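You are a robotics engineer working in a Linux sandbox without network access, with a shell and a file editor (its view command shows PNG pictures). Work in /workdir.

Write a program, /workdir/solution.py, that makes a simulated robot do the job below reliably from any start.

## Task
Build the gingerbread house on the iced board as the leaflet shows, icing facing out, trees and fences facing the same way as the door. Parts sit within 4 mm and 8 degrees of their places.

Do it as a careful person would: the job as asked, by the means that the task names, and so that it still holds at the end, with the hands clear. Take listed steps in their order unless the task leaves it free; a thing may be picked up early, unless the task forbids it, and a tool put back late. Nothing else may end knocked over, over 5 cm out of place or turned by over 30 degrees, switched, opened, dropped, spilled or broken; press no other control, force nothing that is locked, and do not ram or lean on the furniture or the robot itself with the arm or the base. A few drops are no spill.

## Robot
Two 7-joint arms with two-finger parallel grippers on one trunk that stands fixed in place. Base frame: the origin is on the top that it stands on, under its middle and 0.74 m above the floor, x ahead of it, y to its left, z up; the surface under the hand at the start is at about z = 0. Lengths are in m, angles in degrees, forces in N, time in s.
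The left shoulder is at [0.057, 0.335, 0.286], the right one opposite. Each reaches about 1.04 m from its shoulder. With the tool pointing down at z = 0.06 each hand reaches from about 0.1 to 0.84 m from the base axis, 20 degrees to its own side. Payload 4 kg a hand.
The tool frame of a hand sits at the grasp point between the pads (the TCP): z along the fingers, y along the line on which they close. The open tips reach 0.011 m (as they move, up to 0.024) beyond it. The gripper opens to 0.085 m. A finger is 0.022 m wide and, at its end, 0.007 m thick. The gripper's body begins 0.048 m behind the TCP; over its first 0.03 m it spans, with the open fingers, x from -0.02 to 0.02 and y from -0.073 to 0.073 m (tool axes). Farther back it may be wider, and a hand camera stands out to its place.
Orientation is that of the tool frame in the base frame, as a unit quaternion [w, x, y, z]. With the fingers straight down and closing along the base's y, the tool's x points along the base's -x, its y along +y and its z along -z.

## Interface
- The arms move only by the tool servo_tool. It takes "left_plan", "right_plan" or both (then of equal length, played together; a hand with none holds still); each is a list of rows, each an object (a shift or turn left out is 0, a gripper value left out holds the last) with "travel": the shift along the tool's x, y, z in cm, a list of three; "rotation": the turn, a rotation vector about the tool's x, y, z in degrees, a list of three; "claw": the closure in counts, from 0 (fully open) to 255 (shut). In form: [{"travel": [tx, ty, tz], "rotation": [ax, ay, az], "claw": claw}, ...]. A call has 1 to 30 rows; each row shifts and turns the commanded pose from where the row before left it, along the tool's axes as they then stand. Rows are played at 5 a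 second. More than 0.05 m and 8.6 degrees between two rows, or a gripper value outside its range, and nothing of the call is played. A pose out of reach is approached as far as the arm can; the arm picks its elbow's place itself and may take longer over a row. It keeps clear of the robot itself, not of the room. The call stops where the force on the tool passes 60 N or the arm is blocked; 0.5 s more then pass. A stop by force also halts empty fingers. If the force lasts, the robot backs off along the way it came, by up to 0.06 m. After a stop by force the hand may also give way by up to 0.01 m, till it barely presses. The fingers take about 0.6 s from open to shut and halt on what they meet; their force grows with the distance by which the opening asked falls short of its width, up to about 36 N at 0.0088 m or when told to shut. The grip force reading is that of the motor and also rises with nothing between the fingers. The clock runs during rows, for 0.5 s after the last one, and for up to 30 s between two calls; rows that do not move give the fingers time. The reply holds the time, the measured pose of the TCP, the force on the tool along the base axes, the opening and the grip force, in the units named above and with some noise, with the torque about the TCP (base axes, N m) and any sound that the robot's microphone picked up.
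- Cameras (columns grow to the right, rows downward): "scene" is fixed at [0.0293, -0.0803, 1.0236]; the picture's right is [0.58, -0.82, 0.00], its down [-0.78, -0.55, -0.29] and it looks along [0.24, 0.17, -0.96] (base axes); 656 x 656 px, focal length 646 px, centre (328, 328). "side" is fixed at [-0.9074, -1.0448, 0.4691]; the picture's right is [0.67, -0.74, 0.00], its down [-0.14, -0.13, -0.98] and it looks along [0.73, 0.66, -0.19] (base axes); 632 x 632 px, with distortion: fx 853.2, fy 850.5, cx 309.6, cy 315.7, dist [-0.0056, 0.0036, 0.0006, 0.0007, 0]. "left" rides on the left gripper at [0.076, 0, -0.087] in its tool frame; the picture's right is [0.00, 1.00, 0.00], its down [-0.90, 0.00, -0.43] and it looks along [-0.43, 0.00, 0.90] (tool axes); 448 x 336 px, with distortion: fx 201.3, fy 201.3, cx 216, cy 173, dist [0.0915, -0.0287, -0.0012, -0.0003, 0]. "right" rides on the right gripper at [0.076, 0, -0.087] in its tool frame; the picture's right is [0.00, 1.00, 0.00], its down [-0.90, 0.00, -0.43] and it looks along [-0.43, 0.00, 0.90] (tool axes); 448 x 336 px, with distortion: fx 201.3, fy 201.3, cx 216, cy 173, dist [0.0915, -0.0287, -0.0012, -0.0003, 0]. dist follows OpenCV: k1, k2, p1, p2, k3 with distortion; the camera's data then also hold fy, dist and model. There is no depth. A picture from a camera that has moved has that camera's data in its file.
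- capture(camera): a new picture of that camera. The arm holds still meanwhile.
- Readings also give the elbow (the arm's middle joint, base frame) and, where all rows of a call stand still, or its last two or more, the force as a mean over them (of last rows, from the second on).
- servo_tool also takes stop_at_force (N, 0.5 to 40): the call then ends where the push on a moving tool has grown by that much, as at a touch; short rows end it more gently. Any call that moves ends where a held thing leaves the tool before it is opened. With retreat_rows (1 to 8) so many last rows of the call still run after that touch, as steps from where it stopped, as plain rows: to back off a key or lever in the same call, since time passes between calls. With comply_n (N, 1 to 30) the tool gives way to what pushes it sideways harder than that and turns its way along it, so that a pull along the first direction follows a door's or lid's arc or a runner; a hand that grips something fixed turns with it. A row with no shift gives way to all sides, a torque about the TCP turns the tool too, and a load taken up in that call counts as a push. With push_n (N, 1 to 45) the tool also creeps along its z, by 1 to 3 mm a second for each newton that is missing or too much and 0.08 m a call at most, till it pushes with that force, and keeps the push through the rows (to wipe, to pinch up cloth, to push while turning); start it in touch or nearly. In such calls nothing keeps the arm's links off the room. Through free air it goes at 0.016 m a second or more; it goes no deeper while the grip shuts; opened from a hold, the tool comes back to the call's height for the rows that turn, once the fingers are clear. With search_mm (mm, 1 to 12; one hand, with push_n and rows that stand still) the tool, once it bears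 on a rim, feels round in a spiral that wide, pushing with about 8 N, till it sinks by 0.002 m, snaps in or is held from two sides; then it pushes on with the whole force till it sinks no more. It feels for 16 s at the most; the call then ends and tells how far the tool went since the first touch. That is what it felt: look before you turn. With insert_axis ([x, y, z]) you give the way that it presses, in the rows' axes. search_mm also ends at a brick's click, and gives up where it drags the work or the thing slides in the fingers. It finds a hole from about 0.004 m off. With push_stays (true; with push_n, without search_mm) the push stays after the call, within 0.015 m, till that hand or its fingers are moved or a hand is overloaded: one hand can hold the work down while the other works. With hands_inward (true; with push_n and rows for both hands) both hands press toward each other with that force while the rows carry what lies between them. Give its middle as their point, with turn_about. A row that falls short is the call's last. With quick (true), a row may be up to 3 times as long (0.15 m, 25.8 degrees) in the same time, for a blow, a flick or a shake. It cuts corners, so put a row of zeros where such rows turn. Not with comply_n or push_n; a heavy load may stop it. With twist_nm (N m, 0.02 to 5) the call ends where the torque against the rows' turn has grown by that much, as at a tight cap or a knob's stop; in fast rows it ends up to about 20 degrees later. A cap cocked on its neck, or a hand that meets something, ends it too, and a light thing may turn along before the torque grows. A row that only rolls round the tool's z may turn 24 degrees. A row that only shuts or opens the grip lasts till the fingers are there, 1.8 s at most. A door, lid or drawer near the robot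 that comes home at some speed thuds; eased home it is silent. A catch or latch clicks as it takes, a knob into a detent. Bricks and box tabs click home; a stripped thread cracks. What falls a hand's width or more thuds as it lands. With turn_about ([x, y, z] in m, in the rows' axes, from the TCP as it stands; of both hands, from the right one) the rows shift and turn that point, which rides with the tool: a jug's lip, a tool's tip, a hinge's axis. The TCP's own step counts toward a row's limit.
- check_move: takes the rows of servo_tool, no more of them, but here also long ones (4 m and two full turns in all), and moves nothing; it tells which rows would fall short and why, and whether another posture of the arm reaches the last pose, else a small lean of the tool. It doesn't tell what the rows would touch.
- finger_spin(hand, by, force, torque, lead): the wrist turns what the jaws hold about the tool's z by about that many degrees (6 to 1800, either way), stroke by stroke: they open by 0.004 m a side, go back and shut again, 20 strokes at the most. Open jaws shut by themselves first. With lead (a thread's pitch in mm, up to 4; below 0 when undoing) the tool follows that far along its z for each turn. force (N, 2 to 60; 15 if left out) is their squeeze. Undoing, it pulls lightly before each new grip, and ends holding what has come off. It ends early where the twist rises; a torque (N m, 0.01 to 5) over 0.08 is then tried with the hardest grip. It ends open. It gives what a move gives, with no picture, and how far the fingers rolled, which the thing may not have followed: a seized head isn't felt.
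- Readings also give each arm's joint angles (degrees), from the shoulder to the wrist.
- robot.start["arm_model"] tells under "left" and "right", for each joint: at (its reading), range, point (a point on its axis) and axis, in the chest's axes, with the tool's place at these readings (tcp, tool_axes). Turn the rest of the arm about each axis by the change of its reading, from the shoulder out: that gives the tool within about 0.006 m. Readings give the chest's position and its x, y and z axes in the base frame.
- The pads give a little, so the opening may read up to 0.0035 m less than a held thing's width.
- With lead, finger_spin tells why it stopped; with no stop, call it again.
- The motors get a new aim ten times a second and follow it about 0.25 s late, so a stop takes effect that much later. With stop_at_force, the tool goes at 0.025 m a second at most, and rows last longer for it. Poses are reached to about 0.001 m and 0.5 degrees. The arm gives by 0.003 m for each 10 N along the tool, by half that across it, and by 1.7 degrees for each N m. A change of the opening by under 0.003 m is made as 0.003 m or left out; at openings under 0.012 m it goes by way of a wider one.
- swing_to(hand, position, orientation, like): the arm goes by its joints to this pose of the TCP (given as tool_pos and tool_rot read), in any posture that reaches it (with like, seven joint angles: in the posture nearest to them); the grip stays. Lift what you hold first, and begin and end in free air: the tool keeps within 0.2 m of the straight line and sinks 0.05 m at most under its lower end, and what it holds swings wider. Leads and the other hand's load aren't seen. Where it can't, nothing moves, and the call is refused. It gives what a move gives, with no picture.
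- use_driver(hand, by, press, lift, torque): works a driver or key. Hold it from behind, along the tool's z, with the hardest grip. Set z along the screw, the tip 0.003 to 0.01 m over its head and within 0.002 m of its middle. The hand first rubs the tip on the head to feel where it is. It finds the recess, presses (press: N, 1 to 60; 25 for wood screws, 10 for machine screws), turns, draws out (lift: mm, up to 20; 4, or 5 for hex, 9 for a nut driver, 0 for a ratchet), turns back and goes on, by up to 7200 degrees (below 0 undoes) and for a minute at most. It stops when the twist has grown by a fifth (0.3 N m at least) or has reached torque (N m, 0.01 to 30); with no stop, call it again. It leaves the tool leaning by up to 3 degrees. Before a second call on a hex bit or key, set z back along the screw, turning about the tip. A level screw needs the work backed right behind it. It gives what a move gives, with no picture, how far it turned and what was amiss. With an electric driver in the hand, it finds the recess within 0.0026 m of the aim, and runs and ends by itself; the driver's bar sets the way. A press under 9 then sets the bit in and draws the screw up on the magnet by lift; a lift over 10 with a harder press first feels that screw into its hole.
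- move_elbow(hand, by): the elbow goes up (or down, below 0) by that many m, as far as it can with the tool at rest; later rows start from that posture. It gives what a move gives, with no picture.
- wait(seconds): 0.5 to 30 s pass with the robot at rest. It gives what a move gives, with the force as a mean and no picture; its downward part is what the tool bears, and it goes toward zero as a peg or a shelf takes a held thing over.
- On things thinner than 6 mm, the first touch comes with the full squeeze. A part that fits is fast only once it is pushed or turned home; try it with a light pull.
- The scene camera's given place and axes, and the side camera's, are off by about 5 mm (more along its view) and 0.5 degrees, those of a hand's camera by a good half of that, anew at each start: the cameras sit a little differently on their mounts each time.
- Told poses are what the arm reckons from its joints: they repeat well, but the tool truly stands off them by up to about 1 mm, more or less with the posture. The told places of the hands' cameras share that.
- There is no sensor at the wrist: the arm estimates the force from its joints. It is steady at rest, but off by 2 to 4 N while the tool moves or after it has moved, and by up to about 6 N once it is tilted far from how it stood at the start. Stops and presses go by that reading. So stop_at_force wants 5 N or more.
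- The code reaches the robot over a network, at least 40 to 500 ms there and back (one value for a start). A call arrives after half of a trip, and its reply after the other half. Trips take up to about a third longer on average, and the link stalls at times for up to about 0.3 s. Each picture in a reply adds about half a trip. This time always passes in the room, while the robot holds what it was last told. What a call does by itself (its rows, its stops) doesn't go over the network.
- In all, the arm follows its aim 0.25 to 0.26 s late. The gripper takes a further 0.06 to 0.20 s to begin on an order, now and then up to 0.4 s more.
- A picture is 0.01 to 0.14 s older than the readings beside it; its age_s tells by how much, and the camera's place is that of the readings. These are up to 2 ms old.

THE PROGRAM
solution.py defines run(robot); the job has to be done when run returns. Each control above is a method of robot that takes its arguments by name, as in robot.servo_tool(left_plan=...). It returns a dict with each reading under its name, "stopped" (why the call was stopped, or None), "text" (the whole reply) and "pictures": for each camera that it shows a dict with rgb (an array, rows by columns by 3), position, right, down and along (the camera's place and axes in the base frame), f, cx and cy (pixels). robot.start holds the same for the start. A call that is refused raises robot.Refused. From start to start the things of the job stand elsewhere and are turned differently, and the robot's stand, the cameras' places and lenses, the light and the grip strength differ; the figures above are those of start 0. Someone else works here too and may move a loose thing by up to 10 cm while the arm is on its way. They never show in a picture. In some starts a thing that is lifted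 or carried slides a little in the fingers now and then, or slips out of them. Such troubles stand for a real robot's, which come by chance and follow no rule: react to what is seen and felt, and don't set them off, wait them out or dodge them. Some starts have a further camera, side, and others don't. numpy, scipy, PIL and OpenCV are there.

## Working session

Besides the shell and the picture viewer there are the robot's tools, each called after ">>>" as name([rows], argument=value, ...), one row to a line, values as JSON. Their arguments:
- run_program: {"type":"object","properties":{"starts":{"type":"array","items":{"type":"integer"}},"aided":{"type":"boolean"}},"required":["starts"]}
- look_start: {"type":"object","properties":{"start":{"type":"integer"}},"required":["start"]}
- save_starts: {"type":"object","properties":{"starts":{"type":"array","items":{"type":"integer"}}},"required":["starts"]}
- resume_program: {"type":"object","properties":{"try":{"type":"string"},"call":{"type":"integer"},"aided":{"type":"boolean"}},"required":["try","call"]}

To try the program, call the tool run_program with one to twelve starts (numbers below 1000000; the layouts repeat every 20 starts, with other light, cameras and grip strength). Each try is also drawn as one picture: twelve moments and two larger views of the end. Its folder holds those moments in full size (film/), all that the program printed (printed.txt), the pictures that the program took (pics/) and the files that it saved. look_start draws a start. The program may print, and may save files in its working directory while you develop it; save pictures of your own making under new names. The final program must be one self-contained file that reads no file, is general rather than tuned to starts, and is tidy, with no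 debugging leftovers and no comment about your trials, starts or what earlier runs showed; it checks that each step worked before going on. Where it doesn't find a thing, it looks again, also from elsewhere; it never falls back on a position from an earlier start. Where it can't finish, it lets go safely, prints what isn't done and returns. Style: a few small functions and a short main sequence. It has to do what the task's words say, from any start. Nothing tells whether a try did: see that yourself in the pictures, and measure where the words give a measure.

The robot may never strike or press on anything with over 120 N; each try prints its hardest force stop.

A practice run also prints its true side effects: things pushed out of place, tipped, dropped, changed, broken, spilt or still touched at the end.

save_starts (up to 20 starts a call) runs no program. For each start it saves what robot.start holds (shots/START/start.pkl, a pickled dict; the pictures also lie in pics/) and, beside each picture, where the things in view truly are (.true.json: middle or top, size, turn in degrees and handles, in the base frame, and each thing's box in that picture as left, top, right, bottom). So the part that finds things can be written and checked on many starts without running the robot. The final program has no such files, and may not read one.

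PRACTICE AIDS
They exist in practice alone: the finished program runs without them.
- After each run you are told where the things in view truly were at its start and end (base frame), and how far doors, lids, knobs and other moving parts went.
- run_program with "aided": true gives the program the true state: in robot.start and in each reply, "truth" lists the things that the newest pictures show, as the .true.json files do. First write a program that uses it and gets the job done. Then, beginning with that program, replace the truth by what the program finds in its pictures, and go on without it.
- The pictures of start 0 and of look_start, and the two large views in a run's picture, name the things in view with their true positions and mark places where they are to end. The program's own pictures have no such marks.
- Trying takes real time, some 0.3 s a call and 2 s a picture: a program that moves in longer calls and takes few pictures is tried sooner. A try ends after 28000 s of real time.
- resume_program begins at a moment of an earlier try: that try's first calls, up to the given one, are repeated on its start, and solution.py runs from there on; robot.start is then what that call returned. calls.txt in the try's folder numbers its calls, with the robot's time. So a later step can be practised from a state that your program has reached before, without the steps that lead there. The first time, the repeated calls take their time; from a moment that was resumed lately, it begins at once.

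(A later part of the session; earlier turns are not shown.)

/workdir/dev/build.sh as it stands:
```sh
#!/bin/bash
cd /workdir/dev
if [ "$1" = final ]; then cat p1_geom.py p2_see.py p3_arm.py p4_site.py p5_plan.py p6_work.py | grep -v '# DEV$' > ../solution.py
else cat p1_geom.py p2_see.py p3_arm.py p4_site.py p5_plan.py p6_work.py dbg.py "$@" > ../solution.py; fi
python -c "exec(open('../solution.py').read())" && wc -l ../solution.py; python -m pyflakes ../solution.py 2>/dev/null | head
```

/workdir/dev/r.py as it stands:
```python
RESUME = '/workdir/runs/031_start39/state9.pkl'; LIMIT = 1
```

```bash
cd /workdir/runs; for f in 0[23]*/say.txt; do awk -v f=$f '/plan /{p=$0} /\[seated\]/{s=$0} /regard lollipop/{r0=r; r=$0} /    at /{a=$0} /PLACED lollipop/{ if (r!=last) { last=r; sub(/.*plan /,"",p); sub(/\] \[.*/,"",p); sub(/.*\[seated\]/,"",s); sub(/ypr.*F=/,"F",s); sub(/.* at /,"",a); sub(/ F .*/,"",a); t0=r0; sub(/.*tilt/,"",t0); t1=r; sub(/.*tilt/,"",t1); q=$0; sub(/.*deg /,"",q); print substr(f,1,11), p, "|", s, "|", a, "| t" t0, "->" t1, "|", q}}' $f; done | sed 's/cost [0-9.]* //; s/  */ /g'
```

```text
020_start6/ right tilt 22 [47.8 -0. 45. ] ypr [-180. -60. -180. | [-0.6 0.3 -0.2] F[-2.0, -0.2, -4.4] gap=22.1 grip=16.5 | [0.7 0.3 0.7] ypr [0.1 0.4 1.2] | t 1 -> 0 | [ 1.1 -0.7 -0.1] ypr [ 0.3 -1. -0.7]
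022_start1/ left tilt 44 [31.4 -0. 61.3] ypr [-180. -38. -180. | [ 0.6 0.1 -0. ] F[2.4, -2.8, 3.2] gap=21.6 grip=39.5 | [-1.5 -0.1 0.4] ypr [ 0. -0.2 -0.2] | t 0 -> 0 | [-0.6 0. 0.1] ypr [-0.1 0.1 -0.1]
022_start2/ left tilt 52 [24. 0. 65.5] ypr [-180. -30. -180. | [-0.1 0. -0.2] F[1.6, 1.7, 1.8] gap=21.6 grip=23.0 | [0.1 0. 0.6] ypr [ 0.3 -0.9 -0.9] | t 1 -> 0 | [ 3.1 -0.6 0.1] ypr [ 0.5 -3.3 -0.9]
022_start3/ right tilt 22 [47.9 -0. 44.7] ypr [180. -60. 180. | [-0.2 0.2 -0.1] F[-0.5, -0.6, 2.0] gap=21.8 grip=22.5 | [-0.7 0.4 0.7] ypr [-0.2 -0.4 0.3] | t 0 -> 4 | [ 0.6 0.1 -0.2] ypr [-0.1 0.8 2.5]
023_start12 right tilt 22 [48.2 -0. 44. ] ypr [180. -60. 180. | [ 0.1 -0.3 0.2] F[-0.5, 0.2, 1.7] gap=21.5 grip=26.8 | [ 1.9 -0.6 0.5] ypr [-0.1 -0.9 -0.5] | t 3 -> 4 | [ 1.7 -0.6 -0. ] ypr [-0.3 0.7 0.5]
026_start28 left tilt 22 [47.8 0. 45. ] ypr [-180. -60. -180. | [0.2 0.2 0.1] F[-0.3, -2.5, 0.2] gap=22.0 grip=36.0 | [ 0.2 0. -0.5] ypr [ 0. -0.9 -0.3] | t 0 -> 4 | [ 0.6 0.2 -0.1] ypr [ 0.1 -4.2 -1. ]
026_start30 right tilt 20 [-23. 0. 32.9] ypr [ 0. -62. 180. | [-0. -0.2 0.2] F[0.9, 0.4, -1.2] gap=5.9 grip=22.6 | [-0.2 0.6 0.6] ypr [-0.2 0.1 0.5] | t 0 -> 0 | [ 0.9 -0.6 0.1] ypr [-0.2 -0.7 -0.8]
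026_start31 right tilt 22 [48. -0.1 44.5] ypr [-180. -60. -180. | [ 0.7 0.2 -0. ] F[0.0, 3.2, -1.3] gap=22.0 grip=23.1 | [-0.2 0.2 -0.5] ypr [-0. -1.5 -0.3] | t 1 -> 6 | [ 1.4 -0.5 0.4] ypr [ 0.3 -5.9 -2.7]
026_start31 right tilt 22 [15.7 0. 67.4] ypr [180. -16. 180. | [-0. -0.2 0.1] F[0.9, 1.6, 0.2] gap=21.6 grip=23.8 | [ 1.6 -0.7 -0.1] ypr [-0.1 -1.7 -0.5] | t 1 -> 0 | [ 0.8 -1.1 0.1] ypr [-0.1 -1.1 -1. ]
029_start24 right tilt 22 [47.8 0. 45.1] ypr [180. -60. 180. | [-0.5 0. -0.6] F[0.9, -0.1, -0.5] gap=21.5 grip=23.3 | [ 0.1 -0.1 0.5] ypr [ 0. -0.4 0.6] | t 0 -> 0 | [ 0.4 -1. -0.1] ypr [ 0.2 -0.7 -0.9]
029_start33 right tilt 29 [43.2 -0. 51.1] ypr [180. -53. 180. | [-0.2 -0.1 0.2] F[0.0, 0.7, 1.2] gap=21.6 grip=40.7 | [-0.3 -0.2 0.6] ypr [ 0.2 0.1 -0.3] | t 1 -> 6 | [ 0.5 -0.1 0.6] ypr [ 0.4 -5.3 -0.2]
029_start34 left tilt 37 [37. 0. 57.3] ypr [180. -45. 180. | [-0.2 -0.5 -0.6] F[-2.3, 1.0, 5.7] gap=22.1 grip=28.3 | [-0.3 -0.7 1.2] ypr [-0.2 -0.8 0.1] | t 1 -> 1 | [-0. -1.1 1. ] ypr [-0.2 -1. -0.3]
029_start35 right tilt 22 [47.9 0. 44.7] ypr [-180. -60. -180. | [0.1 0. 0.9] F[1.2, -0.2, 1.2] gap=21.5 grip=42.3 | [ 1.2 0.5 -0.4] ypr [ 0.2 -1.3 0.1] | t 1 -> 0 | [ 2.2 0.2 -0.3] ypr [ 0.5 -2.7 -0.3]
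031_start36 left tilt 29 [42.8 0. 51.9] ypr [-180. -53. -180. | [-0.5 -0.6 -0.1] F[1.6, 1.2, -0.2] gap=21.6 grip=24.0 | [ 0.2 -0.3 0.7] ypr [-0.1 -0.4 -0.3] | t 0 -> 1 | [ 0. -0.3 -0.1] ypr [-0.2 -0.5 -0.8]
031_start37 left tilt 22 [48. -0. 44.4] ypr [-180. -60. -180. | [-0.4 0.2 0.5] F[0.0, 2.3, 3.4] gap=22.1 grip=21.7 | [-0.4 0.7 1.1] ypr [-0.1 0.5 0.7] | t 1 -> 0 | [0.2 0.5 0.2] ypr [-0.2 0.2 0.7]
031_start38 right tilt 22 [47.6 0. 45.5] ypr [-180. -60. -180. | [-0.5 0. 0.1] F[-0.3, 2.7, -2.8] gap=21.6 grip=21.6 | [-0.3 -0.1 0.5] ypr [-0. -0.2 -0.2] | t 0 -> 0 | [-0.1 -0.3 0. ] ypr [-0.1 -0.5 -0.4]
031_start39 right tilt 29 [42.6 -0.1 52.1] ypr [180. -53. 180. | [-0.1 0.1 0.1] F[-0.5, 1.0, 0.0] gap=21.7 grip=40.5 | [-0.7 1.2 0. ] ypr [-0. 0. 1.3] | t 1 -> 5 | [-0.1 0.1 -0.1] ypr [-0.2 -3.6 -0. ]
031_start39 left tilt 21 [-15.7 0. 67.4] ypr [ 0. -16. 180. | [-0.6 0. -0.5] F[-0.7, -0.2, -1.3] gap=21.7 grip=41.1 | [-0.3 0. -0.1] ypr [ 0.3 -1.2 -0.3] | t 1 -> 0 | [ 0.3 0.1 -0.2] ypr [ 0.4 -1.2 0.2]
031_start40 right tilt 22 [48. -0. 44.5] ypr [180. -60. 180. | [ 0.5 -0. -0.2] F[1.0, -0.3, -1.3] gap=21.6 grip=35.6 | [-2.1 0.2 0.7] ypr [-0.1 1.1 0.1] | t 0 -> 0 | [0.3 0.1 0.1] ypr [ 0. -1.1 -0.2]
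031_start43 right tilt 22 [48. 0. 44.3] ypr [-180. -60. -180. | [0.2 0.3 0.8] F[0.8, 1.2, 1.3] gap=21.5 grip=22.2 | [-0.2 0.6 0.1] ypr [-0.1 -0.4 0.5] | t 1 -> 0 | [ 1. -0.1 -0.3] ypr [-0.1 -1.6 -0.6]
031_start43 right tilt 31 [-28.5 0. 62. ] ypr [ 0. -30. 180. | [-0.1 0. 0.1] F[0.3, 1.1, -1.7] gap=21.5 grip=22.4 | [1.4 0.6 0.1] ypr [ 0.1 -1.2 0.5] | t 0 -> 0 | [ 0.5 0.4 -0. ] ypr [ 0.1 -0.5 0. ]
031_start45 right tilt 22 [47.7 0. 45.3] ypr [-180. -60. -180. | [0.7 0. 0.1] F[-0.1, 2.2, 2.4] gap=21.8 grip=31.2 | [ 1. 0.4 -0.1] ypr [ 0. -0.5 0.6] | t 0 -> 5 | [ 0.9 -0.3 0. ] ypr [-0.1 2.6 -1.4]
031_start47 right tilt 37 [37.4 0. 56.7] ypr [180. -45. 180. | [-0.3 0. -0.1] F[-1.7, 1.4, 0.8] gap=21.6 grip=28.2 | [ 0.4 -0.5 0.6] ypr [ 0. -1. 0.4] | t 0 -> 0 | [ 0.6 -1.6 -0.1] ypr [ 0.1 -1.1 -1.8]
032_start39 right tilt 37 [36.5 0. 58. ] ypr [180. -45. 180. | [0.1 0.3 0. ] F[-0.6, 1.1, 0.7] gap=21.7 grip=41.4 | [-0.8 -0.2 1.1] ypr [-0.2 -0.6 -0.7] | t 1 -> 0 | [ 1.3 -0.9 0.3] ypr [-0.2 -1.5 -1.1]
033_start41 left tilt 44 [31.5 -0. 61.3] ypr [180. -38. 180. | [ 0.5 -0.1 -0.7] F[-2.2, 0.1, 0.3] gap=21.6 grip=24.7 | [-0.8 -0.2 0.3] ypr [ 0.2 -0. 0. ] | t 0 -> 0 | [ 0. -0.2 0.2] ypr [ 0.1 -0.3 -0. ]
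033_start42 left tilt 52 [26.2 -0. 63.8] ypr [180. -30. 180. | [-0.8 0.2 0.3] F[-3.7, 1.2, -1.8] gap=22.0 grip=23.1 | [ 1.1 -0.3 0.1] ypr [ 0.1 -0.4 -0.6] | t 1 -> 1 | [ 2.4 -0.3 0.2] ypr [ 0.1 -2.3 -0.6]
033_start44 right tilt 22 [48. -0. 44.4] ypr [-180. -60. -180. | [ 0.2 -0.2 0. ] F[-2.4, 1.2, -1.2] gap=21.6 grip=24.2 | [-0.3 -0.1 0.1] ypr [-0. -0.3 -0.7] | t 1 -> 0 | [ 0.3 -0.3 -0.4] ypr [ 0.1 -0.7 -0.7]
033_start46 right tilt 22 [47.9 -0. 44.7] ypr [-180. -60. -180. | [-0.1 -0.1 0.7] F[0.3, -0.3, 1.1] gap=21.6 grip=29.4 | [-0.3 0.4 0.3] ypr [-0.4 -1.7 0.2] | t 2 -> 3 | [ 0.1 0.5 -0.2] ypr [-0.2 -3.1 -0.1]
033_start46 left tilt 19 [-15.7 0. 67.4] ypr [ 0. -16. 180. | [0.1 0.2 0.2] F[-0.2, -0.2, 1.4] gap=21.6 grip=28.9 | [-0.1 0.1 -0.5] ypr [-0. -0.5 0.7] | t 0 -> 1 | [-0.9 1. -0.4] ypr [0. 0.2 1.3]
033_start48 left tilt 22 [47.6 -0. 45.4] ypr [180. -60. 180. | [-0.4 0. 0.7] F[1.5, 0.4, 3.2] gap=21.6 grip=15.7 | [-0.3 1. -0.2] ypr [-0.1 0.3 0.8] | t 1 -> 0 | [-0. 0.2 -0.5] ypr [-0.2 -0.6 -0.3]
033_start49 right tilt 22 [48. 0. 44.5] ypr [-180. -60. -180. | [ 0.3 -0. 0.4] F[2.2, -1.6, -0.7] gap=22.0 grip=29.4 | [ 0. -0.2 0.1] ypr [-0.1 0.9 -0.1] | t 1 -> 2 | [ 0.1 0.3 -0.4] ypr [-0.1 -1.5 0.4]
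033_start50 right tilt 22 [48. 0. 44.5] ypr [180. -60. 180. | [ 0.3 -0.1 -0.5] F[-0.6, -0.1, 0.3] gap=21.6 grip=25.3 | [-0.1 -0. 0.7] ypr [-0.1 1.3 -0.3] | t 0 -> 0 | [ 2.4 -0.7 -0. ] ypr [ 0. -1.2 -1. ]
033_start51 right tilt 22 [47.4 0. 45.8] ypr [-180. -60. 180. | [0.2 0. 0.3] F[0.6, -0.2, -0.2] gap=21.8 grip=25.8 | [-1.9 0.4 0.4] ypr [ 0.1 1.2 -0.1] | t 1 -> 0 | [ 0.8 -0. -0. ] ypr [ 0.1 -0.8 -0.5]
034_start52 right tilt 29 [43.5 0. 50.6] ypr [-180. -53. -180. | [-0. -0.5 1. ] F[0.4, 0.7, 1.9] gap=21.9 grip=29.9 | [ 2.5 -0. 0.9] ypr [-0.2 -1.7 0.4] | t 2 -> 5 | [ 1. -0.4 0.2] ypr [-0.1 -5.7 -1.4]
034_start52 right tilt 22 [-15.7 0. 67.4] ypr [ 0. -16. 180. | [ 0.4 0. -1. ] F[-0.6, 2.2, 0.1] gap=21.6 grip=29.6 | [1.5 0.4 1.3] ypr [-0. -1. 0.7] | t 2 -> 4 | [ 1. -1.3 0.9] ypr [ 0. -0.5 2.5]
034_start53 right tilt 29 [43.6 -0. 50.5] ypr [-180. -53. -180. | [-0.5 -0. -0.2] F[0.4, -1.1, -0.5] gap=21.8 grip=26.2 | [ 0.3 -0.2 0.9] ypr [-0. 0.5 -0.4] | t 0 -> 6 | [ 1.5 -0.2 0.3] ypr [ 0.3 -6.1 -0.4]
034_start53 right tilt 36 [28.5 0. 62. ] ypr [-180. -30. -180. | [0.5 0. 0.1] F[-0.6, -0.4, 0.0] gap=21.5 grip=26.0 | [ 0.7 -0.2 -0.2] ypr [-0. -0.3 -0.1] | t 1 -> 3 | [ 1.6 -1. -0.2] ypr [ 0. 0.6 -0.6]
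034_start54 right tilt 37 [36.8 -0. 57.6] ypr [-180. -45. -180. | [ 0.1 -0.8 -0.2] F[-1.8, 1.9, -1.3] gap=21.8 grip=41.9 | [-0.2 0.4 0.7] ypr [ 0.1 -0.3 -0.5] | t 1 -> 0 | [ 0.8 -0.7 -0. ] ypr [ 0.1 -0.9 -1.3]
034_start55 right tilt 29 [43.8 -0. 50.1] ypr [-180. -53. -180. | [-0. 0.1 0.1] F[-1.4, -0.6, -1.0] gap=22.1 grip=24.8 | [ 1.2 -0.2 0.7] ypr [-0.2 0. -0.1] | t 0 -> 0 | [ 0.6 -0.3 0.1] ypr [-0.2 -0.1 -0.7]
034_start62 left tilt 52 [25.1 -0. 64.6] ypr [-180. -30. -180. | [0. 0.3 0.1] F[1.4, -1.1, 2.2] gap=21.5 grip=24.9 | [ 0.1 -0.5 0.1] ypr [ 0. 0.6 -0.7] | t 2 -> 0 | [ 1.7 -0.8 -0.1] ypr [ 0.3 -2.7 -1. ]
034_start66 right tilt 22 [48.1 -0. 44.2] ypr [180. -60. 180. | [ 0.4 -0.9 0.5] F[-3.1, -0.6, -1.1] gap=22.0 grip=21.3 | [-0.7 -0.4 0.1] ypr [0.1 0.5 0.3] | t 0 -> 4 | [ 1.3 -1. 0.1] ypr [ 0.1 1.8 -3. ]
034_start68 left tilt 22 [48.1 0. 44.2] ypr [180. -60. 180. | [-0.4 -0.2 0.5] F[1.7, -1.0, -0.2] gap=21.6 grip=21.7 | [0.4 1. 0.1] ypr [-0.2 -0.7 0.9] | t 0 -> 0 | [ 0.6 0.2 -0.2] ypr [-0.2 -0.9 -0.5]
034_start70 right tilt 22 [47.5 -0. 45.7] ypr [-180. -60. -180. | [-0.2 0.2 0.5] F[-0.2, -1.0, 0.5] gap=21.6 grip=26.6 | [-0.5 0.6 0.7] ypr [ 0. 1.3 -0.1] | t 0 -> 0 | [ 1.2 -0. 0.3] ypr [-0. -1.1 -0.4]
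```

```bash
cd /workdir/runs; sed -n '/STEP right tree/,$p' 034_start62/say.txt | grep -v "  board\|found [gwft]" | cut -c1-200 | head -60; grep -n "" 034_start62/calls.txt | sed -n '515,545p' | cut -c1-250
```

```text
 932 #462 p105 STEP right tree
 959 #470 p106   refit tree [-0.8  0.4 -0. ] ypr [-1.7  0.1 -0. ] 51/69 err [ 0.2  0.6 -0.5] tilt 0
 959 #470 p106   face False icing 0.38 red 0.00
 959 #470 p106   plan right cost 6.5 tilt 8 [-7.8  0.  68.4] ypr [180.   8. 180.] [-66.  18. -48. 138.  10.  31.  90.] [ 82.  22.   2. 121.   4.  29. -23.]
1005 #475 p107   refit tree [-0.4  0.1 -0. ] ypr [-0.9 -0.   0. ] 52/58 err [ 0.8  1.3 -0.5] tilt 0
1008 #476 p107     [around] [-0.1  0.1 -0.1] ypr [0.  0.1 0. ] F=[0.5, 1.5, 0.1] gap=23.2 grip=0.1
1012 #479 p107     pinch 0.0006666666666666666 0.0067 2.4
1014 #481 p107     pinch 0.0006666666666666666 0.0067 3.1
1014 #481 p107     [shut] [0.1 0.1 0.1] ypr [ 0.  -0.  -0.1] F=[0.6, 1.5, 0.0] gap=6.7 grip=3.1
1016 #482 p107     [lifted] [-0.1 -0.  -0.2] ypr [ 0.1 -0.1 -0.2] F=[0.2, 1.1, -1.7] gap=6.7 grip=3.3
1052 #495 p108   refit tree [ 1.8 -3.7 -0. ] ypr [-1.  0.  0.] 61/76 err [-3.3  1.   6.3] tilt 0
1052 #495 p108   face True icing 0.33 red 0.00
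1052 #495 p108   plan left cost 3.8 tilt 8 [ 7.8  0.  68.4] ypr [  0.   8. 180.] [ 66.  21. -17. 124.  16.  43.  25.] [76. 37. -2. 93. -1. 46. 21.]
1064 #500 p109   refit tree [ 3.  -0.3 -0. ] ypr [ 1.6  0.  -0. ] 51/60 err [-1.3 -2.5  6.3] tilt 0
1068 #501 p109     [around] [-0.2 -0.1  0.5] ypr [0.2 0.  0.1] F=[1.1, -2.7, 0.3] gap=22.7 grip=0.0
1071 #504 p109     pinch 0.0006666666666666666 0.0073 0.0
1073 #506 p109     pinch 0.0006666666666666666 0.0067 0.6
1076 #508 p109     pinch 0.0006666666666666666 0.0067 2.2
1076 #508 p109     [shut] [ 0.  -0.1  0.7] ypr [0.2 0.  0.1] F=[1.2, -2.3, 0.3] gap=6.7 grip=2.2
1078 #509 p109     [lifted] [ 0.6 -0.3  0.8] ypr [0.2 0.1 0.2] F=[-0.8, -2.1, -2.2] gap=6.7 grip=2.6
1083 #512 p109     [entry] [-0.5  0.3  0.5] ypr [ 0.2 -0.1 -0. ] F=[-0.6, -1.1, 0.1] gap=6.7 grip=2.7
1094 #515 p109   watch [ 0.18 -0.13  0.03] [-28.  44. -12. 118. -31.  78.  -9.]
1094 #517 p111   regard tree [-0.   0.2 -5.9] ypr [ 0.   0.5 -0. ] 94/117 err [ 0.4 -1.1 -0.8] tilt 13
1094 #517 p111     at [ 2.5  0.1 33.7] ypr [ -0.2 -12.4   0. ] F [-0.6, -1.1, 0.1] grip 2.7
1096 #520 p113   regard tree [-0.2 -0.  -0.4] ypr [ 0.  0. -0.] 95/118 err [ 0.3  0.1 -0.6] tilt 13
1096 #520 p113     at [ 1.7  0.1 18. ] ypr [ -0.2 -12.9   0.2] F [0.0, -2.7, 0.5] grip 2.6
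1098 #521 p113     [poised] [0.  0.1 0.5] ypr [0.2 0.1 0.2] F=[0.8, -1.9, 0.2] gap=6.7 grip=3.0
1102 #522 p113     [in] [0.2 0.1 0.3] ypr [-0.1 -0.2 -0.2] F=[0.6, 0.4, 0.7] gap=6.7 grip=2.7
1102 #524 p115   regard tree [ 0.6  0.2 -0.3] ypr [ 0.  -1.7 -0. ] 81/93 err [ 0.7  0.6 -0.9] tilt 2
1102 #524 p115     at [ 0.7 -0.2  5.7] ypr [ 0.1 -1.5 -0.1] F [0.6, 0.4, 0.7] grip 2.7
1104 #525 p115     [seated] [-0.2  0.3 -0.2] ypr [-0.   0.2 -0.1] F=[-0.2, -0.6, 0.6] gap=6.7 grip=2.8
1104 #527 p117   regard tree [-0.4  0.4 -0.5] ypr [ 0.   0.2 -0. ] 72/83 err [ 0.6 -0.1 -1.4] tilt 0
1104 #527 p117     at [ 0.4 -0.1  0.2] ypr [-0.  -0.2 -0.1] F [-0.2, -0.6, 0.6] grip 2.8
1107 #531 p119   regard tree [ 0.3  0.3 -1.1] ypr [ 1.2 -0.1 -0. ] 116/135 err [ 0.9  0.6 -0.5] tilt 0
1107 #531 p119   PLACED right tree 1.0 mm 1.2 deg [ 0.7  0.  -0.8] ypr [ 1.2 -0.3 -0.1]
1107 #531 p119   TRUE ga[0 0 1]/0 ga[ 1 -1  1]/0 wa[0 0 0]/0 wa[ 0 -1  0]/0 ro[0 0 0]/40 ro[-1 -2  0]/40 ch[ 0 -1  0]/0 tr[1 0 0]/0 tr[ 0 -1  0]/0
1107 #531 p119 STEP lollipop
1107 #531 p119 TROUBLE no hand can get a close look
1120 #534 p120 board [ 228.6 -130.6   18.6] ypr [-97.1   0.1  -0. ] 63/63
1120 #534 p120   MISSING fence [np.float64(0.0), np.float64(0.0), np.float64(0.0), np.float64(0.0), np.float64(0.0), np.float64(0.0), np.float64(0.0), np.float64(0.0)]
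1120 #534 p120   MISSING lollipop [np.float64(0.18), np.float64(0.22), np.float64(0.0), np.float64(0.0), np.float64(0.0), np.float64(0.0)]
1120 #534 p120 TROUBLE no lollipop is to be found
1154 #537 p121 board [ 228.6 -130.5   18.6] ypr [-97.1   0.1  -0. ] 66/66
1154 #537 p121   MISSING fence [np.float64(0.04), np.float64(0.02), np.float64(0.0), np.float64(0.04)]
1154 #537 p121   MISSING lollipop [np.float64(0.22), np.float64(0.31), np.float64(0.0), np.float64(0.0), np.float64(0.0)]
1154 #537 p121 TROUBLE no lollipop is to be found
1188 #540 p122 board [ 228.6 -130.6   18.6] ypr [-97.1   0.1  -0. ] 65/65
1188 #540 p122   MISSING fence [np.float64(0.0), np.float64(0.0), np.float64(0.0), np.float64(0.0), np.float64(0.0)]
1188 #540 p122   MISSING lollipop [np.float64(0.24), np.float64(0.24), np.float64(0.0), np.float64(0.0), np.float64(0.0)]
1188 #540 p122 TROUBLE no lollipop is to be found
1222 #543 p123 board [ 228.6 -130.6   18.6] ypr [-97.1   0.1  -0. ] 64/64
1222 #543 p123   MISSING fence [np.float64(0.0), np.float64(0.0), np.float64(0.0), np.float64(0.0), np.float64(0.07), np.float64(0.02), np.float64(0.0)]
1222 #543 p123   MISSING lollipop [np.float64(0.28), np.float64(0.22), np.float64(0.0), np.float64(0.0), np.float64(0.0)]
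1222 #543 p123 TROUBLE no lollipop is to be found
1366 #591 p138 board [ 228.6 -130.6   18.5] ypr [-97.3   0.1  -0. ] 1863/1863
1366 #591 p138   found lollipop [ 395.9 -376.9    4.2] ypr [-10.   82.2  -2.8] 434/444 err [0.2 0.9 0.8] tilt 82
1376 #594 p139   refit lollipop [-0.   0.2 -0.4] ypr [-0.   0.   0.2] 66/66 err [-0.2  1.1  0.8] tilt 82
1376 #594 p139   plan right cost 3.5 tilt 10 [-29.7  -0.   17.9] ypr [180. -88.   0.] [-26.  30. -24. 130.  44.  18. -43.] [ 92.  40.   6.  98.   9.  41. -94.]
1419 #599 p140   refit lollipop [-0.1  0.1  0.6] ypr [-0.  -0.   0.6] 66/66 err [0.5 0.7 1. ] tilt 82
1422 #600 p140     [around] [-0.6 -0.2 -0.2] ypr [-0.1  0.   0.1] F=[0.5, 1.1, 1.1] gap=22.0 grip=0.1
515:515 1093.6 s servo_tool
516:516 1093.8 s capture
517:517 1094.2 s capture
518:518 1096.3 s servo_tool
519:519 1096.5 s capture
520:520 1096.9 s capture
521:521 1098.1 s servo_tool
522:522 1101.9 s servo_tool
523:523 1102.1 s capture
524:524 1102.5 s capture
525:525 1104.0 s servo_tool
526:526 1104.2 s capture
527:527 1104.6 s capture
528:528 1106.0 s servo_tool
529:529 1107.4 s servo_tool
530:530 1107.6 s capture
531:531 1108.0 s capture
532:532 1118.5 s servo_tool
533:533 1120.2 s servo_tool
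534:534 1150.5 s capture
535:535 1152.7 s servo_tool
536:536 1154.4 s servo_tool
537:537 1184.7 s capture
538:538 1186.7 s servo_tool
539:539 1188.5 s servo_tool
540:540 1218.7 s capture
541:541 1220.7 s servo_tool
542:542 1222.5 s servo_tool
543:543 1252.7 s capture
544:544 1255.1 s servo_tool
545:545 1256.9 s servo_tool
```

```bash
cd /workdir/runs; grep -B4 "PLACED lollipop" 034_start53/say.txt | cut -c1-170 | head -12; cat ../dev/res.sh; grep -B22 "PLACED lollipop" 034_start53/say.txt | grep "plan\|shut" | head -3; sed -n '520,545p' 034_start53/calls.txt | tr '\n' ';'; ls 034_start53 034_start62
```

```text
1046 #552 p129   regard lollipop [-0.4 -0.  -0.1] ypr [-0.   0.4  0.2] 37/47 err [-0.2  1.1  0.3] tilt 0
1046 #552 p129     at [ 0.3 -0.2  0.9] ypr [-0.   0.5 -0.4] F [0.4, -1.1, -0.5] grip 26.2
1048 #556 p131   board [-0.2 -0.3 -0. ] ypr [-0.  0.  0.] [('110/119', '[ 0.  -0.  -0.1] ypr [-0. -0. -0.]'), ('132/143', '[0.9 0.8 0.1] ypr [0.1 0.  0. ]')]
1048 #556 p131   regard lollipop [ 0.9 -0.  -0.6] ypr [ 0.3 -6.6 -0. ] 81/84 err [-0.6 -0.   0.6] tilt 6
1048 #556 p131   PLACED lollipop 2.1 mm 4.6 deg [ 1.5 -0.2  0.3] ypr [ 0.3 -6.1 -0.4]
--
1101 #588 p140   regard lollipop [ 1.   0.1 -0.3] ypr [ 0.  -0.2  0.3] 25/27 err [ 0.9  0.1 -0.7] tilt 1
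1101 #588 p140     at [ 0.7 -0.2 -0.2] ypr [-0.  -0.3 -0.1] F [-0.6, -0.4, 0.0] grip 26.0
1103 #592 p142   board [0.3 0.  0. ] ypr [0.1 0.  0. ] [('176/176', '[-0.   0.   0.1] ypr [0. 0. 0.]'), ('127/127', '[0.2 0.9 0. ] ypr [-0.1 -0.  -0. ]')]
1103 #592 p142   regard lollipop [ 1.1 -1.1 -0. ] ypr [ 0.2  1.  -0.5] 44/48 err [ 0.2 -0.3  0.3] tilt 3
1103 #592 p142   PLACED lollipop 2.1 mm 2.3 deg [ 1.6 -1.  -0.2] ypr [ 0.   0.6 -0.6]
--
#!/bin/bash
# res.sh RUN N LIMIT : build a version that resumes from state N of RUN
cd /workdir/dev; echo "RESUME = '/workdir/runs/$1/state$2.pkl'; LIMIT = $3" > r.py; ./build.sh r.py
python -c "import pickle; print('call', pickle.load(open('/workdir/runs/$1/state$2.pkl','rb'))['calls'])"
1011 #528 p121     [shut] [-0.1  0.4  0.4] ypr [ 0.1  0.2 -0.2] F=[1.3, -0.9, -0.2] gap=21.8 grip=26.0
1078 #567 p132     [shut] [-0.4 -0.1 -0.2] ypr [-0.2 -0.1 -0. ] F=[0.1, -0.9, -0.1] gap=21.5 grip=26.1
520 975.3 s servo_tool;521 975.4 s capture;522 987.2 s servo_tool;523 988.6 s servo_tool;524 1004.6 s swing_to;525 1006.4 s servo_tool;526 1006.4 s capture;527 1008.8 s servo_tool;528 1010.8 s servo_tool;529 1012.4 s servo_tool;530 1014.7 s servo_tool;531 1023.7 s swing_to;532 1025.2 s servo_tool;533 1026.4 s servo_tool;534 1031.3 s swing_to;535 1033.7 s swing_to;536 1036.2 s swing_to;537 1037.4 s servo_tool;538 1037.5 s capture;539 1037.5 s capture;540 1039.4 s servo_tool;541 1039.5 s capture;542 1039.5 s capture;543 1040.6 s servo_tool;544 1041.3 s servo_tool;545 1042.1 s servo_tool;034_start53:
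calls.txt
film
film.png
log.pkl
pics
printed.txt
say.txt
solution.py
state1.pkl
state10.pkl
state11.pkl
state2.pkl
state3.pkl
state4.pkl
state5.pkl
state6.pkl
state7.pkl
state8.pkl
state9.pkl

034_start62:
calls.txt
film
film.png
log.pkl
pics
printed.txt
say.txt
solution.py
state1.pkl
state10.pkl
state11.pkl
state2.pkl
state3.pkl
state4.pkl
state5.pkl
state6.pkl
state7.pkl
state8.pkl
state9.pkl
```

```bash
cd /workdir/dev; cat lib.py; cat sim.py | head -70
```

```text
import pickle,json,time,sys,glob
exec(''.join(open('/workdir/dev/'+f).read() for f in ('p1_geom.py','p2_see.py','p3_arm.py','p5_plan.py')))
from mont import mont
np.set_printoptions(precision=2,suppress=True,linewidth=200)
def heard(a): pass
def keep(s,t): return s
def show(T): return '%s ypr %s'%(T[:3,3]*1000,Rotation.from_matrix(T[:3,:3]).as_euler('ZYX',degrees=True))
def draw(shot,items,sc=3,crop=None,mask=None):
    im=cv2.resize(shot.rgb.astype(np.uint8),None,fx=sc,fy=sc,interpolation=cv2.INTER_CUBIC)
    for shape,T in items:
        p=shot.pixels(shape.rim(carry(inv(T),shot.pose[:3,3]))[0],T)
        for q in (p+.5)*sc-.5: cv2.circle(im,tuple(int(round(a*4)) for a in q),3,(0,255,255),-1,cv2.LINE_AA,2)
    if mask is not None:
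        m=cv2.resize(mask,None,fx=sc,fy=sc,interpolation=cv2.INTER_NEAREST); im[cv2.Canny(m*255,50,100)>0]=(255,0,255)
    if crop:
        c=(shot.pixels(items[0][0].middle,items[0][1])*sc).astype(int); c=np.clip(c,crop,np.array(im.shape[1::-1])-crop); im=im[c[1]-crop:c[1]+crop,c[0]-crop:c[0]+crop]
    return im
def truth(i):
    seen={}
    for f in glob.glob(f'/workdir/shots/{i%20}/pics/*.true.json'):
        for t in json.load(open(f))['things']: seen[(t['name'],tuple(t['centre']))]=t
    return list(seen.values())
PARTS={'door gable':GABLE,'window gable':GABLE,'gingerbread wall':WALL,'biscuit tree':TREE,'biscuit fence':FENCE,'roof slab':SLAB,'biscuit chimney':CHIMNEY,'red lollipop':LOLLIPOP}
def truth_pose(t):
    p=PARTS[t['name']]; yaw=t['yaw']+(90 if p is SLAB else 0)
    if p is LOLLIPOP: return shift(*t['centre'][:2])@turn('z',yaw+LOLLI_YAW)@shift(*-carry(p.rest,p.middle)*[1,1,0])@p.rest
    return shift(*t['centre'][:2])@turn('z',yaw)@p.rest
LOLLI_YAW=270
class Fake:
    def __init__(s,i): s.start=pickle.load(open(f'/workdir/shots/{i}/start.pkl','rb'))
def truth_room(i):
    room=Room(); rb=Fake(i); arms=[Arm(rb,s,room) for s in ('left','right')]; arms[0].other,arms[1].other=arms[::-1]
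    pts=[np.array([[5,5,5.]])]
    for t in truth(i):
        if t['name']=='gingerbread leaflet':
            leaf=shift(*t['centre'][:2])@turn('z',t['yaw']+90)@shift(x=-.0965)
            room.fixed+=[Body(LEAFLET,leaf),Body(WINDOW_WALL,leaf)]; room.unseen=Body(UNSEEN,leaf)
        elif t['name']=='iced board': room.board=Body(BOARD,shift(*t['centre'][:2],.018)@turn('z',t['yaw']))
        elif t['name'] in PARTS:
            b=Body(PARTS[t['name']],truth_pose(t)); b.door=t['name']=='door gable'; room.loose.append(b)
        else:
            sz=np.array(t['size'])+[.012,.012,.012]; g=np.stack(np.meshgrid(*[np.arange(-a/2,a/2,d) for a,d in zip(sz,(.006,.006,.012))]),-1).reshape(-1,3)
            pts.append(carry(shift(*t['centre'])@turn('z',t['yaw']),g))
    if not room.unseen:
        leaf=shift(room.board.pose[0,3]+.14,room.board.pose[1,3]); room.fixed+=[Body(LEAFLET,leaf),Body(WINDOW_WALL,leaf)]; room.unseen=Body(UNSEEN,leaf)
    room.clutter=cKDTree(np.concatenate(pts))
    return room,arms
exec(open('/workdir/dev/p4_site.py').read())
def say(*a): print(*a)
def unbody(b): return Body(gripper(b[0]) if isinstance(b[0],int) else globals()[b[0]],b[1])
def load(run):
    D=pickle.load(open(glob.glob(f'/workdir/runs/{run}/log.pkl')[0],'rb')); cams={}
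    for k,(m,w) in D['cams'].items(): cams[k]=Camera(spread(3,.4)); cams[k].mount,cams[k].white=m,w
    S=[]
    for d in D['shots']:
        P=d['told']; s=Shot(dict(right=P[:3,0],down=P[:3,1],along=P[:3,2],position=P[:3,3],rgb=cv2.imdecode(d['png'],1),f=d['focal'][0],fy=d['focal'][1],cx=d['centre'][0],cy=d['centre'][1],dist=d['dist']),cams[d['tag']],[unbody(b) for b in d['hands']],d['balls'])
        s.room=[unbody(b) for b in d['room']]; s.tag=d['tag']; S.append(s)
    for f in D['fits']:
        for k,n in zip(f['shots'],f['nudges']): S[k].nudge=n
        f['part']=globals()[f['part']]; f['pieces']=[unbody(b) for b in f['pieces']]; f['S']=[S[k] for k in f['shots']]
    return D,S
def fitpics(f,sc=4,crop=300,mask=True):
    return [draw(s,[(f['part'],f['pose']),(BOARD,f['board'])],sc,crop,s.hiding(f['part'],f['pose'],f['pieces']) if mask else None) for s in f['S']]
def log_room(run,p):
    D,S=load(run); i=int(run.split('start')[1]); room=Room(); rb=Fake(i%20); arms=[Arm(rb,s,room) for s in ('left','right')]; arms[0].other,arms[1].other=arms[::-1]
    room.fixed=[unbody(b) for b in D['fixed']]; room.post=room.fixed[0]; room.unseen=Body(UNSEEN,room.fixed[1].pose); room.board=Body(BOARD,D['board']); room.clutter=cKDTree(D['clutter'])
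    for b in S[p-1].room: (room.built if abs(carry(inv(room.board.pose),b.middle)[:2]).max()<.1 else room.loose).append(b)
    return room,arms,D,S
"""Kinematic rehearsal: real planning code, teleporting arms, true room."""
exec(open('/workdir/dev/lib.py').read())
exec(open('/workdir/dev/p6_work.py').read())
import os
V=os.environ.get('V'); NOTES=[]
def say(*a):
    if V: print(*a)
    s=' '.join(map(str,a)); NOTES.append(s)
def state(*a): pass
def error(*a): return ''
class Refused(Exception): pass
Fake.Refused=Refused
def glide(self,*goals,step=0.04,**o):
    last=self.aim
    for g in goals:
        way=self.follow(self.q,between(last,g,int(max(apart(last,g)[0]/.03,apart(last,g)[1]/8))+1))
        if way is None: say('OUT-OF-REACH',self.side); break
        self.q=way[-1]; last=g
    self.tool=self.aim=goals[-1]
def swing(self,goal,q): self.tool=self.aim=goal; self.q=q
def fingers(self,gap): self.gap=gap
def pinch(self,w,f): self.gap=w
Arm.glide,Arm.swing,Arm.fingers,Arm.pinch=glide,swing,fingers,pinch
Arm.holding=lambda s:True; Arm.look=lambda s:True
class SimSite(Site):
    def __init__(s,i):
        s.room,s.arms=truth_room(i); s.robot=s.arms[0].robot
        for a in s.arms: a.reply={a.side+'_wrist_force':0}
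    def refit(s,*a): pass
    def regard(s,worker,piece,sigma): return piece.pose
    def shows_door(s,piece):
        for way in np.sign(piece.pose[0,1])*np.array([1,-1]):
            heading=np.degrees(np.arctan2(way*piece.pose[1,1],way*piece.pose[0,1]))
            s.close_view(piece.middle,0.24,heading,42,(15,-15,40,-40),(1,0.7))
            if way>0: return piece.door
        return piece.door
_take=take
def take(site,step,piece):
    if piece.shape is LOLLIPOP:
        Arm.fingers=lambda s,g: setattr(s,'gap',.022 if abs(g-13*MM)<1e-6 and abs(s.gap-.038)<1e-6 else (.068 if abs(g-65*MM)<1e-6 else (.006 if g<0 else g)))
    return _take(site,step,piece)
def rehearse(i,only=None):
    site=SimSite(i); room=site.room; out='%2d'%i; t0=time.time()
    for a in site.arms: a.move(frame(a.tool[:3,:3],(min(a.tool[0,3],.36),a.tool[1,3],.29)))
    for a in site.arms: a.park()
    for k,step in enumerate(leaflet_steps()):
        NOTES.clear(); o=' %s:'%step.part.name[:2]; t=time.time()
        try:
            if only and k not in only: raise Trouble('-')
            carry_out(site,step)
            pl=[n.split() for n in NOTES if n.startswith('  plan')]; w=[n.split() for n in NOTES if 'watch doubt' in n][-1]
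            o+='%s%s'%(pl[-1][1][0],pl[-1][3])+('x%d'%len(pl) if len(pl)>1 else '')+'/'+w[2][:3]+('!' if float(w[2])>1.6 else '')
        except Trouble as e:
            o+='-' if str(e)=='-' else '<<%s x%d>>'%(e,len([n for n in NOTES if n.startswith('  plan')]))
            if not any(a.load for a in site.arms):
                seat=(room.board.pose@step.seat)[:3,3]
                room.loose.remove(min([p for p in room.loose if p.shape is step.part and getattr(p,'door',False)==step.door],key=lambda p:norm(p.middle-seat)))
            for a in site.arms: a.load=None
            room.built.append(Body(step.part,room.board.pose@step.seat))
        if any('OUT-OF' in n for n in NOTES): o+='(reach)'
        if time.time()-t>20: o+='(%.0fs)'%(time.time()-t)
        out+=o
    print(out,'%.0fs'%(time.time()-t0),flush=True)
    return site
if __name__=='__main__':
    for a in sys.argv[1:]:
        i,_,only=a.partition(':'); rehearse(int(i),only and [int(k) for k in only.split(',')])
```

```bash
cd /workdir; cat > solution.py <<'E'
def run(robot):
    def tell(tag):
        r = robot.capture(camera="right")
        t = [t for t in r["truth"] if "lolli" in t["name"]]
        print(tag, r["time"], r["right_finger_gap"], r["right_finger_force"], r["right_tool_pos"], r["right_wrist_force"], [(u["centre"], u["tilt"]) for u in t])
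    tell("held")
    robot.servo_tool(right_plan=[{"claw": round(255*(1-27.8/85))}])
    tell("open")
    robot.wait(seconds=1); tell("waited")
    for k in range(4):
        robot.servo_tool(right_plan=[{"travel": [0,0,-0.8]}]); tell("back")
E
```

```text
(no output)
```

>>> resume_program(try="034_start53", call=552, aided=true)

```text
start 53: the program crashed; ended at 1046 s after 1 calls; force stops 0; side effects: gin lolly is still touched; picture: runs/035_start53/film.png
truly, at the start (base frame, m): iced board middle [0.333, -0.031, 0.009], turned -85.0 degrees; door gable middle [0.474, 0.164, 0.059], turned -95.0 degrees; window gable middle [0.485, 0.304, 0.059], turned -95.0 degrees; gingerbread wall middle [0.425, 0.309, 0.038], turned -95.0 degrees; biscuit tree middle [0.432, -0.224, 0.041], turned -83.0 degrees; biscuit fence middle [0.376, -0.259, 0.025], turned -83.0 degrees; gingerbread wall middle [0.414, 0.169, 0.038], turned -95.0 degrees; biscuit tree middle [0.442, -0.299, 0.041], turned -83.0 degrees; biscuit fence middle [0.389, -0.358, 0.025], turned -83.0 degrees; red lollipop middle [0.175, -0.178, 0.008], turned -103.0 degrees; roof slab middle [0.301, 0.328, 0.012], turned 115.0 degrees; roof slab middle [0.274, 0.176, 0.012], turned -111.0 degrees; biscuit chimney middle [0.21, -0.35, 0.019], turned 93.0 degrees; biscuit rack middle [0.449, 0.237, 0.009], turned -95.0 degrees; gingerbread leaflet middle [0.629, -0.03, 0.133], turned -90.0 degrees; biscuit rack middle [0.412, -0.305, 0.009], turned -83.0 degrees
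truly, at the end (base frame, m): iced board middle [0.333, -0.031, 0.009], turned -85.0 degrees; door gable middle [0.323, -0.031, 0.059], turned -85.0 degrees; window gable middle [0.414, -0.024, 0.059], turned 95.0 degrees; gingerbread wall middle [0.372, -0.069, 0.038], turned 5.0 degrees; biscuit tree middle [0.276, 0.03, 0.041], turned -85.0 degrees; biscuit fence middle [0.376, -0.259, 0.025], turned -83.0 degrees; gingerbread wall middle [0.364, 0.014, 0.038], turned -175.0 degrees; biscuit tree middle [0.287, -0.101, 0.041], turned -85.0 degrees; biscuit fence middle [0.389, -0.358, 0.025], turned -83.0 degrees; red lollipop middle [0.284, -0.062, 0.041], turned 49.0 degrees; roof slab middle [0.372, -0.062, 0.098], turned -86.0 degrees; roof slab middle [0.365, 0.007, 0.098], turned -86.0 degrees; biscuit chimney middle [0.368, -0.028, 0.128], turned 94.0 degrees; biscuit rack middle [0.412, -0.305, 0.009], turned -83.0 degrees; star disc middle [0.275, -0.468, 0.033], turned -90.0 degrees; chilled dough log middle [0.415, -0.45, 0.04], turned -90.0 degrees
Traceback (most recent call last):
  File "solution.py", line 6, in run
    tell("held")
    ~~~~^^^^^^^^
  File "solution.py", line 5, in tell
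    print(tag, r["time"], r["right_finger_gap"], r["right_finger_force"], r["right_tool_pos"], r["right_wrist_force"], [(u["centre"], u["tilt"]) for u in t])
               ~^^^^^^^^
KeyError: 'time'
```

```bash
cd /workdir; cat > solution.py <<'E'
def run(robot):
    def tell(tag, r):
        c = robot.capture(camera="right")
        t = [t for t in c["truth"] if "lolli" in t["name"]]
        print(tag, r["time"], r["right_finger_gap"], r["right_finger_force"], r["right_tool_pos"], [(u["centre"], u["tilt"]) for u in t])
    tell("open", robot.servo_tool(right_plan=[{"claw": round(255*(1-27.8/85))}]))
    tell("waited", robot.wait(seconds=1))
    for k in range(4):
        tell("back", robot.servo_tool(right_plan=[{"travel": [0,0,-0.8]}]))
E
```

```text
(no output)
```

>>> resume_program(try="034_start53", call=552, aided=true)

```text
start 53: the program ran to its end; ended at 1052 s after 12 calls; force stops 0; side effects: none; picture: runs/036_start53/film.png
truly, at the start (base frame, m): iced board middle [0.333, -0.031, 0.009], turned -85.0 degrees; door gable middle [0.474, 0.164, 0.059], turned -95.0 degrees; window gable middle [0.485, 0.304, 0.059], turned -95.0 degrees; gingerbread wall middle [0.425, 0.309, 0.038], turned -95.0 degrees; biscuit tree middle [0.432, -0.224, 0.041], turned -83.0 degrees; biscuit fence middle [0.376, -0.259, 0.025], turned -83.0 degrees; gingerbread wall middle [0.414, 0.169, 0.038], turned -95.0 degrees; biscuit tree middle [0.442, -0.299, 0.041], turned -83.0 degrees; biscuit fence middle [0.389, -0.358, 0.025], turned -83.0 degrees; red lollipop middle [0.175, -0.178, 0.008], turned -103.0 degrees; roof slab middle [0.301, 0.328, 0.012], turned 115.0 degrees; roof slab middle [0.274, 0.176, 0.012], turned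 -111.0 degrees; biscuit chimney middle [0.21, -0.35, 0.019], turned 93.0 degrees; biscuit rack middle [0.449, 0.237, 0.009], turned -95.0 degrees; gingerbread leaflet middle [0.629, -0.03, 0.133], turned -90.0 degrees; biscuit rack middle [0.412, -0.305, 0.009], turned -83.0 degrees
truly, at the end (base frame, m): iced board middle [0.333, -0.031, 0.009], turned -85.0 degrees; door gable middle [0.323, -0.031, 0.059], turned -85.0 degrees; window gable middle [0.414, -0.024, 0.059], turned 95.0 degrees; gingerbread wall middle [0.372, -0.069, 0.038], turned 5.0 degrees; biscuit tree middle [0.276, 0.03, 0.041], turned -85.0 degrees; biscuit fence middle [0.376, -0.259, 0.025], turned -83.0 degrees; biscuit tree middle [0.287, -0.101, 0.041], turned -85.0 degrees; biscuit fence middle [0.389, -0.358, 0.025], turned -83.0 degrees; red lollipop middle [0.284, -0.061, 0.04], turned 49.0 degrees; roof slab middle [0.372, -0.062, 0.098], turned -86.0 degrees; roof slab middle [0.365, 0.007, 0.098], turned -86.0 degrees; biscuit chimney middle [0.368, -0.028, 0.128], turned 94.0 degrees; biscuit rack middle [0.412, -0.305, 0.009], turned -83.0 degrees; star disc middle [0.275, -0.468, 0.033], turned -90.0 degrees; chilled dough log middle [0.415, -0.45, 0.04], turned -90.0 degrees; parts holder middle [0.275, -0.5, 0.016], turned -90.0 degrees
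open 1046.6 0.0281 0.1 [0.2728, -0.0522, 0.0737] [([0.284, -0.061, 0.04], 1)]
waited 1048.2 0.0281 0.0 [0.2727, -0.0522, 0.0737] [([0.284, -0.061, 0.04], 0)]
back 1049.1 0.0281 0.0 [0.2672, -0.0476, 0.0782] [([0.284, -0.061, 0.04], 0)]
back 1049.9 0.0281 0.1 [0.2622, -0.0439, 0.0833] [([0.284, -0.061, 0.04], 0)]
back 1050.7 0.0281 0.1 [0.2575, -0.0395, 0.0876] [([0.284, -0.061, 0.04], 0)]
back 1051.5 0.0281 0.1 [0.2532, -0.0354, 0.0927] [([0.284, -0.061, 0.04], 0)]
```

```bash
cd /workdir; grep -A3 "PLACED lollipop 2.1 mm 4.6" runs/034_start53/say.txt | cut -c1-150; cat > solution.py <<'E'
def run(robot):
    def tell(tag, r):
        c = robot.capture(camera="right")
        t = [t for t in c["truth"] if "lolli" in t["name"]]
        print(tag, r["time"], r["right_finger_gap"], r["right_finger_force"], r["right_tool_pos"], [(u["centre"], u["tilt"]) for u in t])
    import time
    t=time.process_time()
    while time.process_time()-t<0.2: pass
    robot.servo_tool(right_plan=[{"claw": round(255*(1-27.8/85))}])
    tell("back", robot.servo_tool(right_plan=[{"travel": [0,0,-1.1]}]*3))
    tell("waited", robot.wait(seconds=1))
E
```

```text
1048 #556 p131   PLACED lollipop 2.1 mm 4.6 deg [ 1.5 -0.2  0.3] ypr [ 0.3 -6.1 -0.4]
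1048 #556 p131   plan right cost 7.3 tilt 36 [28.5  0.  62. ] ypr [-180.  -30. -180.] [ 90.  35.  15. 114.  30.  53.  42.] [ 91.  28.  19. 124.  34.  
1074 #565 p132   refit lollipop [ 0.7 -0.8 -0.5] ypr [ 0.1 -0.  -0.5] 41/56 err [-0.4 -0.8  0.2] tilt 6
1077 #566 p132     [around] [-0.4 -0.1 -0.2] ypr [-0.2 -0.2 -0.1] F=[0.1, -0.8, -0.3] gap=37.8 grip=0.1
```

>>> resume_program(try="034_start53", call=552, aided=true)

```text
start 53: the program ran to its end; ended at 1050 s after 5 calls; force stops 0; side effects: none; picture: runs/037_start53/film.png
truly, at the start (base frame, m): iced board middle [0.333, -0.031, 0.009], turned -85.0 degrees; door gable middle [0.474, 0.164, 0.059], turned -95.0 degrees; window gable middle [0.485, 0.304, 0.059], turned -95.0 degrees; gingerbread wall middle [0.425, 0.309, 0.038], turned -95.0 degrees; biscuit tree middle [0.432, -0.224, 0.041], turned -83.0 degrees; biscuit fence middle [0.376, -0.259, 0.025], turned -83.0 degrees; gingerbread wall middle [0.414, 0.169, 0.038], turned -95.0 degrees; biscuit tree middle [0.442, -0.299, 0.041], turned -83.0 degrees; biscuit fence middle [0.389, -0.358, 0.025], turned -83.0 degrees; red lollipop middle [0.175, -0.178, 0.008], turned -103.0 degrees; roof slab middle [0.301, 0.328, 0.012], turned 115.0 degrees; roof slab middle [0.274, 0.176, 0.012], turned -111.0 degrees; biscuit chimney middle [0.21, -0.35, 0.019], turned 93.0 degrees; biscuit rack middle [0.449, 0.237, 0.009], turned -95.0 degrees; gingerbread leaflet middle [0.629, -0.03, 0.133], turned -90.0 degrees; biscuit rack middle [0.412, -0.305, 0.009], turned -83.0 degrees
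truly, at the end (base frame, m): iced board middle [0.333, -0.031, 0.009], turned -85.0 degrees; door gable middle [0.323, -0.031, 0.059], turned -85.0 degrees; window gable middle [0.414, -0.024, 0.059], turned 95.0 degrees; gingerbread wall middle [0.372, -0.069, 0.038], turned 5.0 degrees; biscuit tree middle [0.276, 0.03, 0.041], turned -85.0 degrees; biscuit fence middle [0.376, -0.259, 0.025], turned -83.0 degrees; biscuit tree middle [0.287, -0.101, 0.041], turned -85.0 degrees; biscuit fence middle [0.389, -0.358, 0.025], turned -83.0 degrees; red lollipop middle [0.282, -0.059, 0.04], turned 49.0 degrees; roof slab middle [0.372, -0.062, 0.098], turned -86.0 degrees; roof slab middle [0.365, 0.007, 0.098], turned -86.0 degrees; biscuit chimney middle [0.368, -0.028, 0.128], turned 94.0 degrees; biscuit rack middle [0.412, -0.305, 0.009], turned -83.0 degrees; star disc middle [0.275, -0.468, 0.033], turned -90.0 degrees; chilled dough log middle [0.415, -0.45, 0.04], turned -90.0 degrees; parts holder middle [0.275, -0.5, 0.016], turned -90.0 degrees
back 1047.9 0.0281 0.0 [0.2525, -0.0352, 0.0929] [([0.282, -0.059, 0.04], 6)]
waited 1049.6 0.0281 0.0 [0.2524, -0.0352, 0.093] [([0.282, -0.059, 0.04], 6)]
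```

```bash
cd /workdir; cat > solution.py <<'E'
def run(robot):
    def tell(tag, r):
        c = robot.capture(camera="right")
        t = [t for t in c["truth"] if "lolli" in t["name"]]
        print(tag, r["time"], r["right_finger_gap"], r["right_finger_force"], r["right_tool_pos"], [(u["centre"], u["tilt"]) for u in t])
    import time
    t=time.process_time()
    while time.process_time()-t<0.2: pass
    robot.servo_tool(right_plan=[{"claw": round(255*(1-27.8/85))}])
    robot.wait(seconds=1.5)
    tell("back", robot.servo_tool(right_plan=[{"travel": [0,0,-1.1]}]*3))
    tell("waited", robot.wait(seconds=1))
E
```

```text
(no output)
```

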